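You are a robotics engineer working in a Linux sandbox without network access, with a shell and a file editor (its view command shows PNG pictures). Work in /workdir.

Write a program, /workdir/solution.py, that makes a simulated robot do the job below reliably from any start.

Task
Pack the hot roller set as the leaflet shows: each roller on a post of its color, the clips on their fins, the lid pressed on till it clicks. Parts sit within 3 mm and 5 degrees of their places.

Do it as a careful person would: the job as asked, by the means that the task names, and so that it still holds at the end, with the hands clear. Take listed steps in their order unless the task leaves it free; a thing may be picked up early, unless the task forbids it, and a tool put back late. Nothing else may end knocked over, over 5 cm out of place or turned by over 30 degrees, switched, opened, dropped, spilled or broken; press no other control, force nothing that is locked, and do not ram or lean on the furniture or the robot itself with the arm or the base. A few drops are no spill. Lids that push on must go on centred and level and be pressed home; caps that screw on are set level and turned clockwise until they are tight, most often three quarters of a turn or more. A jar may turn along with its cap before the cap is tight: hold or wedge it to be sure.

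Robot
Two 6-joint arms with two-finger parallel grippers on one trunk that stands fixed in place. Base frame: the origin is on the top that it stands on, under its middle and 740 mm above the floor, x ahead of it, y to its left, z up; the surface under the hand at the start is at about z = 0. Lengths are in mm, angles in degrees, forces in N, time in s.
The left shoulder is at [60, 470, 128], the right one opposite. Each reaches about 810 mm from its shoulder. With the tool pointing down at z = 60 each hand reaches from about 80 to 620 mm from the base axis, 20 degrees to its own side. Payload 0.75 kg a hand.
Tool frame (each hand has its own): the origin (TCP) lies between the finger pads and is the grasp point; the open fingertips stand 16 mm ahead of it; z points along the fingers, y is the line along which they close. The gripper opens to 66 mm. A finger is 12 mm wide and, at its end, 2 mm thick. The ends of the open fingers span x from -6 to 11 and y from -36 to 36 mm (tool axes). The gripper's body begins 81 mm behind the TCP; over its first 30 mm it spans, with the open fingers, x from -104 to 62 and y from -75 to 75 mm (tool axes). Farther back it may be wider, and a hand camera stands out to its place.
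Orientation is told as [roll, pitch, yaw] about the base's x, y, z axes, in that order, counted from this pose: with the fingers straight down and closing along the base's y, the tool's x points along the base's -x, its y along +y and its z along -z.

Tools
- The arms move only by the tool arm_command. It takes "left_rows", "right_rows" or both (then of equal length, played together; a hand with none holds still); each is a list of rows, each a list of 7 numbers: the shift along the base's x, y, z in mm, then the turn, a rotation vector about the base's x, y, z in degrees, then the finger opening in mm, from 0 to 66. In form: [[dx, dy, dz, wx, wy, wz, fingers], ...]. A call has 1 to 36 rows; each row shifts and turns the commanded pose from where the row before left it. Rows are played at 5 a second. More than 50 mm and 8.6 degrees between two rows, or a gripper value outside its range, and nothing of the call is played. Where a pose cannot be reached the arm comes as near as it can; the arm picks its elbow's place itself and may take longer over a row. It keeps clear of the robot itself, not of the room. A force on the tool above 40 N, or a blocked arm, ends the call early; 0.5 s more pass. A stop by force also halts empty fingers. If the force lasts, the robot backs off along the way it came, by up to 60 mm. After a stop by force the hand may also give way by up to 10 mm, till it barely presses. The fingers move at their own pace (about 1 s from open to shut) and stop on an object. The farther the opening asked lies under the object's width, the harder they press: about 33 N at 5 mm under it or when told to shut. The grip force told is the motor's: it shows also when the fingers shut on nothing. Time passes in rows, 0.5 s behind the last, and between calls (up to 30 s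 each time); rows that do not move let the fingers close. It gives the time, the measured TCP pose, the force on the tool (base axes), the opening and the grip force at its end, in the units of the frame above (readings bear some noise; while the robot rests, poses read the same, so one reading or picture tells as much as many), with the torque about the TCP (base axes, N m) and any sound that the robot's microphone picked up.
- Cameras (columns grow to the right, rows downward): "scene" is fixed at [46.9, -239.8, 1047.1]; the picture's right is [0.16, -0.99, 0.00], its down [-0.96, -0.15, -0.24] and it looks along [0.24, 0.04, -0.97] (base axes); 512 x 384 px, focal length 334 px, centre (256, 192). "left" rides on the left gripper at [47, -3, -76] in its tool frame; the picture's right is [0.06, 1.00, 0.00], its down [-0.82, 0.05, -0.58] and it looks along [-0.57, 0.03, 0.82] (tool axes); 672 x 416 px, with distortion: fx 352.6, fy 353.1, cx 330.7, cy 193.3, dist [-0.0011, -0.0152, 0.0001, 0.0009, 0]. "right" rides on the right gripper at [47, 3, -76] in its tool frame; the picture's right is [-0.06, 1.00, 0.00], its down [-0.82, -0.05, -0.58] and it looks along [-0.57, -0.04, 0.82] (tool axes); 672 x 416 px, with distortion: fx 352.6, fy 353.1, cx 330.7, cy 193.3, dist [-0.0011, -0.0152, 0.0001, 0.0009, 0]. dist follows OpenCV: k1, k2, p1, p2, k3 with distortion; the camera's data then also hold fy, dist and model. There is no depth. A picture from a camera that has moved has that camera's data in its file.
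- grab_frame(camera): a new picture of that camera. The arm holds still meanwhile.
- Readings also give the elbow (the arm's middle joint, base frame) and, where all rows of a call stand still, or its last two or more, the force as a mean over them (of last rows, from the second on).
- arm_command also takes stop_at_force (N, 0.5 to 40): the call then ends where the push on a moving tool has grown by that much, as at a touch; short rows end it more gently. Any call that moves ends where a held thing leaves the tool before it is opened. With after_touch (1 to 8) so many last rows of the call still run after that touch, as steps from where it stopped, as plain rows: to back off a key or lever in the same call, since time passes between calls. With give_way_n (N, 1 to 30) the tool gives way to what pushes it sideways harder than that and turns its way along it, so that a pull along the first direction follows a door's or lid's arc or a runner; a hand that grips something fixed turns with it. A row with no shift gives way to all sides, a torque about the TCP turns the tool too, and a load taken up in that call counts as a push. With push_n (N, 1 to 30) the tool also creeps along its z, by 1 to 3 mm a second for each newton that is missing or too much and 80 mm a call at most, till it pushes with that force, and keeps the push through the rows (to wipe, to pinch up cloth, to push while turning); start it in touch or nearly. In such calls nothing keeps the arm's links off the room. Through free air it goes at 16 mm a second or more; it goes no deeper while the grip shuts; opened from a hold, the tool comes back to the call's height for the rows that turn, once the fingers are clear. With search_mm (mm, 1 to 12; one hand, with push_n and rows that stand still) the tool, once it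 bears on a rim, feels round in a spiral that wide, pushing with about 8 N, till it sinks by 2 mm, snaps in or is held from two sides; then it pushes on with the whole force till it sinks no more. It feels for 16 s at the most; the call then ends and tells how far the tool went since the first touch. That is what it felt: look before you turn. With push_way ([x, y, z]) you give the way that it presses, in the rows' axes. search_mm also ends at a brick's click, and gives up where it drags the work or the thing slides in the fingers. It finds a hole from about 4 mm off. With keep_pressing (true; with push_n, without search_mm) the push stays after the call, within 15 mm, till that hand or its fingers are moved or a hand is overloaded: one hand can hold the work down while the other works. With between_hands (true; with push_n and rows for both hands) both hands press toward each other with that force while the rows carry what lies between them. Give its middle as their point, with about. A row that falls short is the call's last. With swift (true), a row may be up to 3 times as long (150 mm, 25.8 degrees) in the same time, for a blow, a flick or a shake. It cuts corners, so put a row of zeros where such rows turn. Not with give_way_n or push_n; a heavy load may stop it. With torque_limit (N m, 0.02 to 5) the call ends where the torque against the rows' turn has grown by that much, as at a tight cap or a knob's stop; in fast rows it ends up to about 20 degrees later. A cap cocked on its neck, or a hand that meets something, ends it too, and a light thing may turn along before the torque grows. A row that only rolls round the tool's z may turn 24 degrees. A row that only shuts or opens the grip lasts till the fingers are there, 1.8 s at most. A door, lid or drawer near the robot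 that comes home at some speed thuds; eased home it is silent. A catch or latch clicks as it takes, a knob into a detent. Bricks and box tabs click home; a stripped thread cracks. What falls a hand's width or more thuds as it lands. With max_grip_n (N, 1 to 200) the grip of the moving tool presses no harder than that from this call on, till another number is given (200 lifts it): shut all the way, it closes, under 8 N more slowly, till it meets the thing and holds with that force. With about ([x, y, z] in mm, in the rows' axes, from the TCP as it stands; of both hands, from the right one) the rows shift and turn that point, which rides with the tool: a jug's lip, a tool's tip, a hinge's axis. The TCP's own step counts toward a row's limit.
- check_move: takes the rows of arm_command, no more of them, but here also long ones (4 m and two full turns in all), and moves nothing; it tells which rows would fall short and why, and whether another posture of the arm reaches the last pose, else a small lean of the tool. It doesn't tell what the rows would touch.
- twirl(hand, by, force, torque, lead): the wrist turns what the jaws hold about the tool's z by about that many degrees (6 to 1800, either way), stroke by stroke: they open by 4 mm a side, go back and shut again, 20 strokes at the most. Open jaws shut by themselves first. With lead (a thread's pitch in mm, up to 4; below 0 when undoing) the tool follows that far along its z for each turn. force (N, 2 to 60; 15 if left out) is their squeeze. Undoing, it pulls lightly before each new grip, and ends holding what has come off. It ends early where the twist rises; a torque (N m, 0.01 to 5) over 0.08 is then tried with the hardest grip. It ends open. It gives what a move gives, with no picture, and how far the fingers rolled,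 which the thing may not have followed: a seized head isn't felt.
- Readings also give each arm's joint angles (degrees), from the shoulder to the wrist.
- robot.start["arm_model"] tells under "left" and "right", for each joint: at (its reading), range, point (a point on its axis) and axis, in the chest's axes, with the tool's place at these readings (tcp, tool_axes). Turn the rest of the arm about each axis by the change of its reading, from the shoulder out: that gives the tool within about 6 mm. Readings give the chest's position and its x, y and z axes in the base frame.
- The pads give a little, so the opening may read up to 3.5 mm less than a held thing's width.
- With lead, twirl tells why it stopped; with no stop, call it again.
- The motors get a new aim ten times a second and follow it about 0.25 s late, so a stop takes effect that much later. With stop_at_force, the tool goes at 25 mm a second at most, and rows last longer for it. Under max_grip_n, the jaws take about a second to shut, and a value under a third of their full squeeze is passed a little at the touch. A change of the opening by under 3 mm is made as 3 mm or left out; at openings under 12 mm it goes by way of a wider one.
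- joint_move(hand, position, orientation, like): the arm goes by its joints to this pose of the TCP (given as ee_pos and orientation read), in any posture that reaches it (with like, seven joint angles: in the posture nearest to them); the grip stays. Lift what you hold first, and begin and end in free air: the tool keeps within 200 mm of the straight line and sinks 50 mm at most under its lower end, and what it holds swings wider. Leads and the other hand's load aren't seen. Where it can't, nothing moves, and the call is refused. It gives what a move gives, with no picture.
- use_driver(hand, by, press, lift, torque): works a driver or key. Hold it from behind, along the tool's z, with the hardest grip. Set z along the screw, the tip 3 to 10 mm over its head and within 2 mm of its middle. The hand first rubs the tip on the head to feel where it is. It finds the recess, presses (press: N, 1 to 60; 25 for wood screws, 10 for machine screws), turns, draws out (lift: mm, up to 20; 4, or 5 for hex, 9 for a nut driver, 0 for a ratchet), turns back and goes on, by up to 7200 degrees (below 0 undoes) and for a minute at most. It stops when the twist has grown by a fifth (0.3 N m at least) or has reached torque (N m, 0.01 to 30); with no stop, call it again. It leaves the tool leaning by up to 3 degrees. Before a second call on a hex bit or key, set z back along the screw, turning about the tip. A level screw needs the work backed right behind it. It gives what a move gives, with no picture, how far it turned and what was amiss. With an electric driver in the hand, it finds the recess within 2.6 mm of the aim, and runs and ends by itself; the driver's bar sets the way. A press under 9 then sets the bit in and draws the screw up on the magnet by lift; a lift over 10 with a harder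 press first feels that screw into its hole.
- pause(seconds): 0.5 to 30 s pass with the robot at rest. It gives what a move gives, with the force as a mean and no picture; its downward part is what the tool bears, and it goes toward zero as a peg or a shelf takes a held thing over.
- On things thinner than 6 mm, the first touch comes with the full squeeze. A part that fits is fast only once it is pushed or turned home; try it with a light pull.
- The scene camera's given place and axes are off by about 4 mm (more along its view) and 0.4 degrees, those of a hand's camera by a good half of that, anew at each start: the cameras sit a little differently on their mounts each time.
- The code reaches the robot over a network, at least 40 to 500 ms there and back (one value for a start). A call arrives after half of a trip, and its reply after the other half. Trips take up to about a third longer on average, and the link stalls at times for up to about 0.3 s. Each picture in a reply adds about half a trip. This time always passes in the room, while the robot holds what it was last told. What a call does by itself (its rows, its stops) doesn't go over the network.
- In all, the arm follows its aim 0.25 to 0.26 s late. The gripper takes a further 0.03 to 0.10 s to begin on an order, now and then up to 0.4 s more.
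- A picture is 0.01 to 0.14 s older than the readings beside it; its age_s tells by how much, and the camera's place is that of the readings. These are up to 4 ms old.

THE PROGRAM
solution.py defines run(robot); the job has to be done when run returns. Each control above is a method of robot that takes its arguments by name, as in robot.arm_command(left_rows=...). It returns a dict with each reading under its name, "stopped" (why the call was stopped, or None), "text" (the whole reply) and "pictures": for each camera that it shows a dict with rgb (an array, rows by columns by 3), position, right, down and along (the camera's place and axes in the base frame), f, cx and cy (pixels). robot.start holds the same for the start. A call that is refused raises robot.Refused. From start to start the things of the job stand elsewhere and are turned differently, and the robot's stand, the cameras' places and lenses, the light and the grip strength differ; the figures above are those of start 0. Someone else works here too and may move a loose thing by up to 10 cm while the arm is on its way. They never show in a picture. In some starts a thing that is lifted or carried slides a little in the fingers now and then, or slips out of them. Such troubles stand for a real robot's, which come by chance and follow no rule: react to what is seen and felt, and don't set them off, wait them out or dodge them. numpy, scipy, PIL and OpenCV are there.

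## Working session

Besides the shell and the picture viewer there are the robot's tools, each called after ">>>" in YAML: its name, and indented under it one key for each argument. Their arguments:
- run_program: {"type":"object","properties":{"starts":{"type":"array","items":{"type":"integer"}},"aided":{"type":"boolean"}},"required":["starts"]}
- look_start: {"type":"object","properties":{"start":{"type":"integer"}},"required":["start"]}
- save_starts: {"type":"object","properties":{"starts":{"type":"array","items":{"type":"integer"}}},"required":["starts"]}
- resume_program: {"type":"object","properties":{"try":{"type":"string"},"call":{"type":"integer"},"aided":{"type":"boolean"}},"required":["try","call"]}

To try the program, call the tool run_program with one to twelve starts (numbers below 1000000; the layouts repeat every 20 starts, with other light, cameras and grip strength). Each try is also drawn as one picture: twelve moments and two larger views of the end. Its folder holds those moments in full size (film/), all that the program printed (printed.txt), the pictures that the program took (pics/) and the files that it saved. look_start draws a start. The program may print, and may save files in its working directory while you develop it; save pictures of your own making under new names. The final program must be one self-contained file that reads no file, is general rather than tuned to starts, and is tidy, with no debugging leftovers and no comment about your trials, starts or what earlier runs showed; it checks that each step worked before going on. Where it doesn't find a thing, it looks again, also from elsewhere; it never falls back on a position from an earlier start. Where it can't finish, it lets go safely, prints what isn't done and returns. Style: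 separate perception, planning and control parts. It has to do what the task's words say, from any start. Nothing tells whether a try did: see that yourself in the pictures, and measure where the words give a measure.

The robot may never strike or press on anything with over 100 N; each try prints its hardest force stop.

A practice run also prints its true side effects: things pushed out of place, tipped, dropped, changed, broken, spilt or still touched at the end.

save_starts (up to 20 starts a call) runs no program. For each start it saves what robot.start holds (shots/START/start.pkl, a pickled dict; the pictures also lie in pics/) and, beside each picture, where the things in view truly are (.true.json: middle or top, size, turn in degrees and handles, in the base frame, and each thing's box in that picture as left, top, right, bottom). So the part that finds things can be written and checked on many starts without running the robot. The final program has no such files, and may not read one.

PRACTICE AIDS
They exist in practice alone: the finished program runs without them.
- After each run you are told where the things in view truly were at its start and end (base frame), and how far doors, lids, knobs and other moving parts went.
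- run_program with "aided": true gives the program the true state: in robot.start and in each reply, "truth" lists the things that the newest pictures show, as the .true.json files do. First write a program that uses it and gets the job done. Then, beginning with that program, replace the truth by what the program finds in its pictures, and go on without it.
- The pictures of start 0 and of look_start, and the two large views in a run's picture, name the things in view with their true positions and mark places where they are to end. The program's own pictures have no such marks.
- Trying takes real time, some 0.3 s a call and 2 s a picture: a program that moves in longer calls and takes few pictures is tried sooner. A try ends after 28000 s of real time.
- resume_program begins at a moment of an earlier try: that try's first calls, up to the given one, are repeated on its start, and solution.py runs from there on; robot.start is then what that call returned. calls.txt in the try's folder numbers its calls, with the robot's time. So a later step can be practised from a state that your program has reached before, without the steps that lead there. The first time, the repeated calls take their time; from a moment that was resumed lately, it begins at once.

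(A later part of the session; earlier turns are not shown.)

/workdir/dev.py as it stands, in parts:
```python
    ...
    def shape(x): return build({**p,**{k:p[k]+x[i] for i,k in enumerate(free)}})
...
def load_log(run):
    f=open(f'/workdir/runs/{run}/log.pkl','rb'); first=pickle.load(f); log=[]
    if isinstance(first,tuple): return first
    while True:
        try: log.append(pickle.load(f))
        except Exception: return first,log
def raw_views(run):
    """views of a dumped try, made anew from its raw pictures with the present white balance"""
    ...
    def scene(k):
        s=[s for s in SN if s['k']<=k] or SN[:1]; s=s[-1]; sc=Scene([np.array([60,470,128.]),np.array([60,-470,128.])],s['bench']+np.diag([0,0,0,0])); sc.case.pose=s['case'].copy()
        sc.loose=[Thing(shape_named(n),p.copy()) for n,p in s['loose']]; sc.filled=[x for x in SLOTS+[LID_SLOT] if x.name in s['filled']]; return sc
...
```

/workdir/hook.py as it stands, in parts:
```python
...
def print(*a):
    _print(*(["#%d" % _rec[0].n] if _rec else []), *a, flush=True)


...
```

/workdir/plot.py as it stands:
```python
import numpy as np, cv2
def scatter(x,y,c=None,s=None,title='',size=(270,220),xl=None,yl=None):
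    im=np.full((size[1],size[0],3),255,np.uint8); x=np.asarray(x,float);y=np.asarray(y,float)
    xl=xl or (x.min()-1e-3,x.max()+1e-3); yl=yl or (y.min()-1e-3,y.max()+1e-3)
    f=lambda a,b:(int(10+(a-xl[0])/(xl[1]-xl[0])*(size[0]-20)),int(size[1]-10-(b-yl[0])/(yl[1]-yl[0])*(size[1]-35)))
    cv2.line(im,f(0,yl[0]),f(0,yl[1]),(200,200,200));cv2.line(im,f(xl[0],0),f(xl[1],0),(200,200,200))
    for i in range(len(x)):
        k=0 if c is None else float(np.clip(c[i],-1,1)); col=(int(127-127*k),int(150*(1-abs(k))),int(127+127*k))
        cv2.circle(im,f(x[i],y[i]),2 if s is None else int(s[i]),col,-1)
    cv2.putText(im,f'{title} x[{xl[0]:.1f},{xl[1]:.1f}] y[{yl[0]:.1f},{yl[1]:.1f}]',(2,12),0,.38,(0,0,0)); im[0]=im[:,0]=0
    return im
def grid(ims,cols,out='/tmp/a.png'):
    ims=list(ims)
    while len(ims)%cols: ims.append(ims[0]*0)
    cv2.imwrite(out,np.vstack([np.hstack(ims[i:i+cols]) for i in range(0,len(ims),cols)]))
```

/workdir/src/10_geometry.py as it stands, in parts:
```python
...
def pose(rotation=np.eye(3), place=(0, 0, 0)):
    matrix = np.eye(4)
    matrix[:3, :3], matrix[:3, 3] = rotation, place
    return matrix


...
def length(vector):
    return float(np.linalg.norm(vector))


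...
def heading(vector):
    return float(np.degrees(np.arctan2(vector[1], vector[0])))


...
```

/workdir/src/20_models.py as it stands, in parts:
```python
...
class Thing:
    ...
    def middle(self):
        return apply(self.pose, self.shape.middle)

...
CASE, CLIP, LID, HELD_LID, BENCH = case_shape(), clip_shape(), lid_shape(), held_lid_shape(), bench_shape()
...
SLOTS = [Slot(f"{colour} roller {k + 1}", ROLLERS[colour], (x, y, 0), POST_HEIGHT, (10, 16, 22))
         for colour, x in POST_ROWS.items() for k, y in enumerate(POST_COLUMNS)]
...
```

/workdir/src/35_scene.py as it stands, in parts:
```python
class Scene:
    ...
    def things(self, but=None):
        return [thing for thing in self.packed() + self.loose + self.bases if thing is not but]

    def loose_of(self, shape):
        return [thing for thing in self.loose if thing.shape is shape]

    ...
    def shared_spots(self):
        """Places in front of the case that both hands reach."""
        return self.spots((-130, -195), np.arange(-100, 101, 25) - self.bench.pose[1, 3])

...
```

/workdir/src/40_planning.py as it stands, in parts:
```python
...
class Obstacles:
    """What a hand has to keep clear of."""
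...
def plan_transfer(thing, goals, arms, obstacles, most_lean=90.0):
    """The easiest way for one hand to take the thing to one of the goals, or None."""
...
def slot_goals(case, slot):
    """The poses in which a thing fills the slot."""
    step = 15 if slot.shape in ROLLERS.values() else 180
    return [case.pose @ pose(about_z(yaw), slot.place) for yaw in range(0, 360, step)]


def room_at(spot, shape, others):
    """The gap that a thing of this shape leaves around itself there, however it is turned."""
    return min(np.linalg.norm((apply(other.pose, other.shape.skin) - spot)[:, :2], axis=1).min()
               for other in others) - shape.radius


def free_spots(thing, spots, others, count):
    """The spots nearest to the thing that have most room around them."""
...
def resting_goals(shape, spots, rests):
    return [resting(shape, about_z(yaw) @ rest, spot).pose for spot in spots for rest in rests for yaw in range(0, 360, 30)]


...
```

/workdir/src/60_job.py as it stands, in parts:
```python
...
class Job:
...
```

```bash
cd /workdir && cat > /tmp/q1.py <<'E'
exec(open('/workdir/dev.py').read())
run='014_start121'; view,scene,V,L=raw_views(run); sc=scene(328)
class R: pass
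r=R(); r.start=load_log(run)[0]; job=Job(r)
t=sc.loose_of(CLIP)[0]; print([(x.shape.name,x.middle.round(),round(heading(x.pose[:3,0]))) for x in sc.loose])
others=sc.things(but=t); ob=Obstacles(others,sc.bench)
print('shared',[(s.round(),round(room_at(s,CLIP,others))) for s in sc.shared_spots()][:18:3], min(length((s-t.middle)[:2]) for s in sc.shared_spots()))
for arm in job.arms:
    p=plan_transfer(t,slot_goals(sc.case,SLOTS[-1]),[arm],ob,36); print(arm.side,p and p.cost)
    p=plan_transfer(t,resting_goals(CLIP,free_spots(t,sc.shared_spots(),others,3),[np.eye(3)]),[arm],ob); print(arm.side,p and p.cost)
E
python3 /tmp/q1.py | sed 's/array//g;s/  */ /g'
```

```text
[('lid', ([376., 235., 60.]), 109), ('clip', ([231., 89., 29.]), 83)]
shared [(([ 234., -100., 9.]), 19), (([234., -25., 9.]), 19), (([234., 50., 9.]), 18), (([ 169., -100., 0.]), 84), (([169., -25., 0.]), 84), (([169., 50., 0.]), 83)] 11.198711834904202
left None
left 0.6527281659364392
right None
right None
```

```bash
cd /workdir && wc -l src/*.py && cat src/10_geometry.py src/20_models.py
```

```text
  170 src/10_geometry.py
  246 src/20_models.py
  530 src/30_perception.py
  126 src/35_scene.py
  254 src/40_planning.py
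  135 src/50_control.py
  360 src/60_job.py
 1821 total
"""Pack the hot roller set: rollers on their posts, clips on their fins, lid on top.

The file has five parts: geometry, models, perception, planning and control; the job at its end
puts them together. Lengths are in mm and angles in degrees; a pose is a 4 x 4 matrix.
"""
from copy import copy
from dataclasses import dataclass
from functools import lru_cache, partial
from itertools import chain, product

import cv2
import numpy as np
from scipy.optimize import least_squares
from scipy.spatial import ConvexHull
from scipy.spatial.transform import Rotation

# ==================================================================================================
# Geometry
# ==================================================================================================

UP = np.array([0.0, 0.0, 1.0])
POINTING_DOWN = np.diag([-1.0, 1.0, -1.0])


def turn(vector):
    """The rotation matrix of a rotation vector."""
    return cv2.Rodrigues(np.radians(np.asarray(vector, float)))[0]


def turn_of(matrix):
    """The rotation vector of a rotation matrix."""
    return Rotation.from_matrix(matrix[:3, :3]).as_rotvec(degrees=True)


def about_x(angle):
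    return turn([angle, 0, 0])


def about_y(angle):
    return turn([0, angle, 0])


def about_z(angle):
    return turn([0, 0, angle])


def pose(rotation=np.eye(3), place=(0, 0, 0)):
    matrix = np.eye(4)
    matrix[:3, :3], matrix[:3, 3] = rotation, place
    return matrix


def inverse(frame):
    return pose(frame[:3, :3].T, -frame[:3, :3].T @ frame[:3, 3])


def apply(frame, points):
    return np.asarray(points, float) @ frame[:3, :3].T + frame[:3, 3]


def shifted(frame, shift):
    return pose(frame[:3, :3], frame[:3, 3] + shift)


def raised(frame, height):
    return shifted(frame, height * UP)


def nudged(frame, step, pivot):
    """The frame turned about the pivot by step[:3] and shifted by step[3:]."""
    rotation = turn(step[:3])
    return pose(rotation, pivot + step[3:] - rotation @ pivot) @ frame


def levelled(frame, height):
    """The frame set upright at this height."""
    return pose(about_z(heading(frame[:3, 0])), [*frame[:2, 3], height])


def between(first, last, share):
    """The pose that lies this share of the straight way from the first to the last."""
    rotation = turn(share * turn_of(last[:3, :3] @ first[:3, :3].T)) @ first[:3, :3]
    return pose(rotation, first[:3, 3] + share * (last[:3, 3] - first[:3, 3]))


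def length(vector):
    return float(np.linalg.norm(vector))


def unit(vector):
    return np.asarray(vector, float) / length(vector)


def wrap(angle):
    return (angle + 180) % 360 - 180


def heading(vector):
    return float(np.degrees(np.arctan2(vector[1], vector[0])))


def angle_between(first, second):
    return float(np.degrees(np.arccos(np.clip(unit(first) @ unit(second), -1, 1))))


def turn_onto(first, second):
    """The shortest rotation that takes the first direction to the second."""
    axis = np.cross(first, second)
    return turn(unit(axis) * angle_between(first, second)) if length(axis) > 1e-9 else np.eye(3)


def tool_axes(bearing, lean):
    """A hand that points down, leaning by so much toward the bearing, its camera behind it."""
    return about_z(bearing) @ about_y(-lean) @ POINTING_DOWN


def circle(radius, x=0.0, y=0.0, corners=32):
    angles = np.linspace(0, 2 * np.pi, corners, endpoint=False)
    return np.column_stack([x + radius * np.cos(angles), y + radius * np.sin(angles)])


def rectangle(size_x, size_y, x=0.0, y=0.0, rounding=0.0):
    signs = np.array([[1, 1], [-1, 1], [-1, -1], [1, -1]])
    middles = [x, y] + signs * [size_x / 2 - rounding, size_y / 2 - rounding]
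    if not rounding:
        return middles
    ring = circle(rounding, corners=16)
    return np.vstack([middle + ring[np.arange(4 * k, 4 * k + 5) % 16] for k, middle in enumerate(middles)])


def prism(outline, *heights):
    return np.vstack([np.column_stack([outline, np.full(len(outline), z)]) for z in heights])


class Solid:
    """A convex piece of a thing, and the name of its look."""

    def __init__(self, look, *points):
        self.look, self.points = look, np.vstack(points).astype(float)
        hull = ConvexHull(self.points)
        self.planes, self.triangles = np.unique(hull.equations.round(5), axis=0), self.points[hull.simplices]
        self.middle = (self.points.min(0) + self.points.max(0)) / 2
        self.radius = np.linalg.norm(self.points - self.middle, axis=1).max()

    def depths(self, origin, rays):
        """How far each ray runs before it enters the solid."""
        depth = np.full(len(rays), np.inf)
        offset = self.middle - origin
        near = np.flatnonzero(offset @ offset - (rays @ offset) ** 2 < self.radius ** 2)
        if len(near):
            slope = rays[near] @ self.planes[:, :3].T + 1e-12
            crossing = -(self.planes[:, :3] @ origin + self.planes[:, 3]) / slope
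            enter = np.where(slope < 0, crossing, -np.inf).max(1)
            leave = np.where(slope > 0, crossing, np.inf).min(1)
            depth[near] = np.where((0 < enter) & (enter < leave), enter, np.inf)
        return depth

    def skin(self, spacing):
        """Points all over its surface."""
        points = [self.points]
        for triangle in self.triangles:
            count = int(np.linalg.norm(triangle - np.roll(triangle, 1, 0), axis=1).max() / spacing) + 1
            first, second = np.triu_indices(count + 1)
            points.append(np.column_stack([first, second - first, count - second]) / count @ triangle)
        points = np.vstack(points)
        return points[np.unique((points / spacing).round(), axis=0, return_index=True)[1]]

    def distances(self, points):
        """A lower bound on each point's distance from the solid; negative inside it."""
        return (points @ self.planes[:, :3].T + self.planes[:, 3]).max(1)


# ==================================================================================================
# Models: the parts of the set, and the robot
# ==================================================================================================

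BOARD_TOP = 9.4
BOARD_SIZE = (320.0, 780.0)
DECK_HEIGHT = 42.0                    # above the case's foot; the case's frame lies on the deck
LEDGE_DEPTH = 7.5                     # the lid's rim rests so far under the deck
POST_HEIGHT = 45.0
FIN_HEIGHT = 17.0
BLOCK_HEIGHT = 7.3                    # of the blocks at the ends of the fins
ROLLER_HEIGHT = 64.5
LID_HEIGHT = 102.0
ROLLER_RADIUS = {"teal": 17.3, "purple": 14.3, "pink": 11.3}
POST_RADIUS = {"teal": 7.1, "purple": 5.5, "pink": 3.9}
POST_ROWS = {"teal": 45.0, "purple": -5.7, "pink": -50.2}
POST_COLUMNS = (70.3, 27.8, -14.7)
FIN_LINE = -70.2
FIN_PITCH = 48.5


@dataclass
class Hold:
    """Where the pads go on a shape, the line along which they close, and how much it is disliked."""
    point: tuple
    across: np.ndarray
    width: float
    cost: float = 0.0


@dataclass(eq=False)
class Shape:
    """What one kind of thing is made of. Its frame lies at its foot, with z up."""
    name: str
    colour: str
    solids: list
    holds: list = ()                  # the ways to take it
    rests: list = ()                  # the ways it can lie, upright first, each with the turn that repeats it

    def __post_init__(self):
        points = np.vstack([solid.points for solid in self.solids])
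        self.points = points[ConvexHull(points).vertices]
        self.middle = (points.min(0) + points.max(0)) / 2
        self.radius = np.linalg.norm(self.points - self.middle, axis=1).max()
        self.skin = np.vstack([solid.skin(max(4.0, solid.radius / 15)) for solid in self.solids])


@dataclass(eq=False)
class Thing:
    shape: Shape
    pose: np.ndarray

    @property
    def middle(self):
        return apply(self.pose, self.shape.middle)

    @property
    def tilt(self):
        return angle_between(self.pose[:3, 2], UP)

    @property
    def corners(self):
        return apply(self.pose, self.shape.points)

    @property
    def lowest(self):
        return self.corners[:, 2].min()

    @property
    def highest(self):
        return self.corners[:, 2].max()


def resting(shape, rotation, place):
    """The shape turned so, its middle above the place and its lowest point level with it."""
    thing = Thing(shape, pose(rotation))
    return Thing(shape, pose(rotation, place - np.r_[thing.middle[:2], thing.lowest]))


def case_shape():
    solids = [Solid("dark", prism(rectangle(165, 215, rounding=12.7), -DECK_HEIGHT, -LEDGE_DEPTH)),
              Solid("white", prism(rectangle(155, 205, rounding=11.3), -LEDGE_DEPTH, 0))]
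    for colour, x in POST_ROWS.items():
        for y in POST_COLUMNS:
            solids.append(Solid(colour, prism(circle(ROLLER_RADIUS[colour] + 1.6, x, y), 0, 0.2)))
            solids.append(Solid("steel", prism(circle(POST_RADIUS[colour], x, y, 16), 0, POST_HEIGHT - 4),
                                prism(circle(POST_RADIUS[colour] - 1.5, x, y, 16), POST_HEIGHT)))
    for k in (-1, 0, 1):
        solids.append(Solid("dark", prism(rectangle(37.3, 5.1, k * FIN_PITCH, FIN_LINE), 0, FIN_HEIGHT)))
    for k in (-1.5, -0.5, 0.5, 1.5):
        solids.append(Solid("dark", prism(rectangle(6.5, 21.5, k * FIN_PITCH, FIN_LINE), 0, BLOCK_HEIGHT)))
    return Shape("case", "white", solids)


def roller_shape(colour):
    """Its cap bears a coloured disc, its foot has the hole."""
    radius, top = ROLLER_RADIUS[colour], ROLLER_HEIGHT

    def disc(size, *heights):
        return prism(circle(size, corners=24), *heights)

    solids = [Solid("white", disc(radius, 0, 3.5)), Solid(colour, disc(radius - 1.4, 3.5, top - 6.6)),
              Solid("white", disc(radius, top - 6.6, top - 1.6), disc(radius - 2, top - 0.3)),
              Solid(colour, disc(0.584 * radius, top - 0.3, top)),
              Solid("dark", disc(POST_RADIUS[colour] + 0.8, -0.1, 0.1))]
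    holds = [Hold((0, 0, ROLLER_HEIGHT - 11), about_z(yaw)[:, 1], 2 * radius) for yaw in range(0, 360, 15)]
    holds += [Hold((0, 0, z), np.array([0, side, 0]), 2 * radius, 6) for z in (32, 12) for side in (-1, 1)]
    return Shape(f"{colour} roller", colour, solids, holds, [(np.eye(3), 1), (about_y(90), 360), (about_x(180), 1)])


def clip_shape():
    """Its slot runs along x."""
    leg = [(4.2, 0), (9.1, 0), (11.2, 10.2), (9, 20), (4.2, 20)]
    wing = [(2.2, 23), (5.5, 23), (10.8, 37.2), (8.1, 37.7)]
    solids = [Solid("orange", prism(rectangle(38, 18), 20, 23))]
    for section, half in ((leg, 19), (wing, 10.8)):
        solids += [Solid("orange", [(x, side * y, z) for y, z in section for x in (-half, half)]) for side in (-1, 1)]
    holds = []
    for side in (-1, 1):
        holds += [Hold((0, 0, z), np.array([0, side, 0]), 22, cost) for z, cost in ((31, 0), (15, 0.5))]
        holds += [Hold((0, 0, z), np.array([side, 0, 0]), 38, cost) for z, cost in ((25, 0), (15, 0.5))]
    return Shape("clip", "orange", solids, holds,
                 [(np.eye(3), 180), (about_x(90), 360), (about_y(90), 360), (about_x(180), 180)])


def lid_handle(foot):
    return Solid("dark", prism(rectangle(15.4, 67.7, rounding=2), foot, LID_HEIGHT - 2),
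                 prism(rectangle(12.4, 64.7, rounding=2), LID_HEIGHT))


def lid_shape():
    """Its long sides run along y, as the case's do."""
    shell = Solid("lilac", prism(rectangle(163.5, 212.5, rounding=11.5), 0),
                  prism(rectangle(161.5, 210.5, rounding=11.5), 80.7), prism(rectangle(157.5, 206.5, rounding=9.5), 83))
    return Shape("lid", "lilac", [shell, lid_handle(83)],
                 [Hold((0, 0, LID_HEIGHT - 3), np.array([side, 0, 0]), 15) for side in (-1, 1)], [(np.eye(3), 180)])


def held_lid_shape():
    """The lid as the hand that holds it sees it: its handle and, through its clear top, its mouth."""
    return Shape("lid", "clear", [Solid("clear", prism(rectangle(160.6, 210.5, rounding=9), 0, 0.2)), lid_handle(85.2)])


@lru_cache(maxsize=None)
def fingers_shape(opening):
    """The two fingers, in the tool's frame."""
    layers = [(16.5, -1.5, 10.5, 2), (0, -6, 14, 8), (-45, -24, 28, 26), (-56, -26, 31, 29), (-72, -22, 24, 29)]
    return Shape("fingers", "dark", [Solid("dark", [(x, side * (opening / 2 + y), z) for z, back, front, thick in layers
                                                    for x in (back, front) for y in (0, thick)]) for side in (-1, 1)])


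@lru_cache(maxsize=None)
def hand_shape(opening):
    """The fingers, the rail, the housings and the camera, in the tool's frame."""
    body = [Solid("dark", prism(rectangle(size_x, size_y, x), near, far)) for size_x, size_y, x, near, far in
            ((52, 154, 0, -70, -100), (66, 64, 0, -100, -200), (76, 60, -67, -81, -135), (34, 44, 52, -70, -92))]
    return Shape("hand", "dark", fingers_shape(opening).solids + body)


def bench_shape():
    """The board, and the room behind it that the leaflet may take up. Its frame lies under the case."""
    leaflet = Solid("ground", prism(rectangle(210, 580, 275), 0), prism(rectangle(120, 580, 320), 270))
    return Shape("bench", "ground", [Solid("ground", prism(rectangle(*BOARD_SIZE), 0, BOARD_TOP)), leaflet])


CASE, CLIP, LID, HELD_LID, BENCH = case_shape(), clip_shape(), lid_shape(), held_lid_shape(), bench_shape()
ROLLERS = {colour: roller_shape(colour) for colour in ROLLER_RADIUS}
PARTS = [*ROLLERS.values(), CLIP]
ARM_BASE = Shape("base", "dark", [Solid("dark", prism(circle(radius, corners=16), 0, top))
                                  for radius, top in ((106, 12), (72, 84), (56, 170))])


@dataclass(eq=False)
class Slot:
    """A place in the case, and what goes there."""
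    name: str
    shape: Shape
    place: tuple
    entry: float                      # how far above its place that thing meets its post, fin or edge
    forces: tuple                     # the pushes that seat it


SLOTS = [Slot(f"{colour} roller {k + 1}", ROLLERS[colour], (x, y, 0), POST_HEIGHT, (10, 16, 22))
         for colour, x in POST_ROWS.items() for k, y in enumerate(POST_COLUMNS)]
SLOTS += [Slot(f"clip {k + 1}", CLIP, (x * FIN_PITCH, FIN_LINE, 0), FIN_HEIGHT, (19, 25, 29))
          for k, x in enumerate((0, 1, -1))]
LID_SLOT = Slot("lid", LID, (0, 0, -LEDGE_DEPTH), LEDGE_DEPTH, (24, 28, 32))

FULL_OPENING = 66.0
PAD = np.array([3.0, 0.0, 5.0])       # the middle of the finger pads, in the tool's frame
CAMERA = np.array([47.0, 0.0, -76.0])
SIGHT = unit([-0.38, 0.0, 0.92])      # the camera's line of sight just clear of the fingertips
CLOSE_SIGHT = unit([-0.3, 0.0, 0.95])  # and the one nearest to the tool's axis that is still well in the picture


class Kinematics:
    """One arm's chain. The joints are waist, shoulder, elbow, forearm roll, wrist pitch and roll."""

    LOW = np.array([-170, -85, 28, -150, 10, -165])
    HIGH = np.array([170, 78, 156, 150, 120, 165])

    def __init__(self, model, chest):
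        shoulder, elbow, wrist = (np.array(model["point"][k]) for k in (1, 3, 5))
        self.shoulder = shoulder + chest
        self.upper_arm, self.forearm = length(elbow - shoulder), length(wrist - elbow)
        self.hand = length(model["tcp"] - wrist)

    def forward(self, joints):
        axes = about_z(joints[0]) @ about_y(joints[1])
        place = self.shoulder + self.upper_arm * axes[:, 2]
        axes = axes @ about_y(joints[2])
        place = place + self.forearm * axes[:, 2]
        axes = axes @ about_z(joints[3]) @ about_y(joints[4]) @ about_z(joints[5])
        return pose(axes, place + self.hand * axes[:, 2])

    def joints(self, tools):
        """The joints, elbow up, for one pose of the tool or many; out of reach, the arm is stretched."""
        x, y, z, place = np.moveaxis(tools[..., :3, :], -1, 0)
        way, first, second = place - self.hand * z - self.shoulder, self.upper_arm, self.forearm
        elbow = np.arccos(np.clip(((way ** 2).sum(-1) - first ** 2 - second ** 2) / (2 * first * second), -1, 1))
        shoulder = (np.arctan2(np.hypot(way[..., 0], way[..., 1]), way[..., 2])
                    - np.arctan2(second * np.sin(elbow), first + second * np.cos(elbow)))
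        waist, pitch = np.arctan2(way[..., 1], way[..., 0]), shoulder + elbow
        side = np.stack([-np.sin(waist), np.cos(waist), np.zeros_like(waist)], -1)
        fore = np.stack([np.sin(pitch) * np.cos(waist), np.sin(pitch) * np.sin(waist), np.cos(pitch)], -1)
        roll = np.arctan2((z * side).sum(-1), (z * np.cross(side, fore)).sum(-1))
        bend = np.arccos(np.clip((z * fore).sum(-1), -1, 1))
        twist = np.arctan2((y * fore).sum(-1), -(x * fore).sum(-1))
        return np.degrees(np.stack([waist, shoulder, elbow, roll, bend, twist], -1))

    def strain(self, tools):
        """How awkward each pose is for the arm; infinite where it is out of reach."""
        joints = self.joints(tools)
        _, _, elbow, roll, bend, twist = np.moveaxis(joints, -1, 0)
        excess = ((58 - elbow) / 9, (elbow - 135) / 20, (30 - bend) / 15, (bend - 105) / 9)
        cost = (np.maximum(excess, 0) ** 2).sum(0) + (roll / 35) ** 2 + (twist / 80) ** 2
        return np.where(((self.LOW < joints) & (joints < self.HIGH)).all(-1), cost, np.inf)

    def drawn_in(self, tool):
        """The pose moved toward the shoulder as far as it takes for the arm not to be stretched."""
        inward = unit((self.shoulder - tool[:3, 3]) * [1, 1, 0])
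        tools = np.array([shifted(tool, step * inward) for step in range(0, 200, 4)])
        joints = self.joints(tools)
        return tools[np.argmax((joints[:, 2] > self.LOW[2]) & (joints[:, 4] < self.HIGH[4]))]
```

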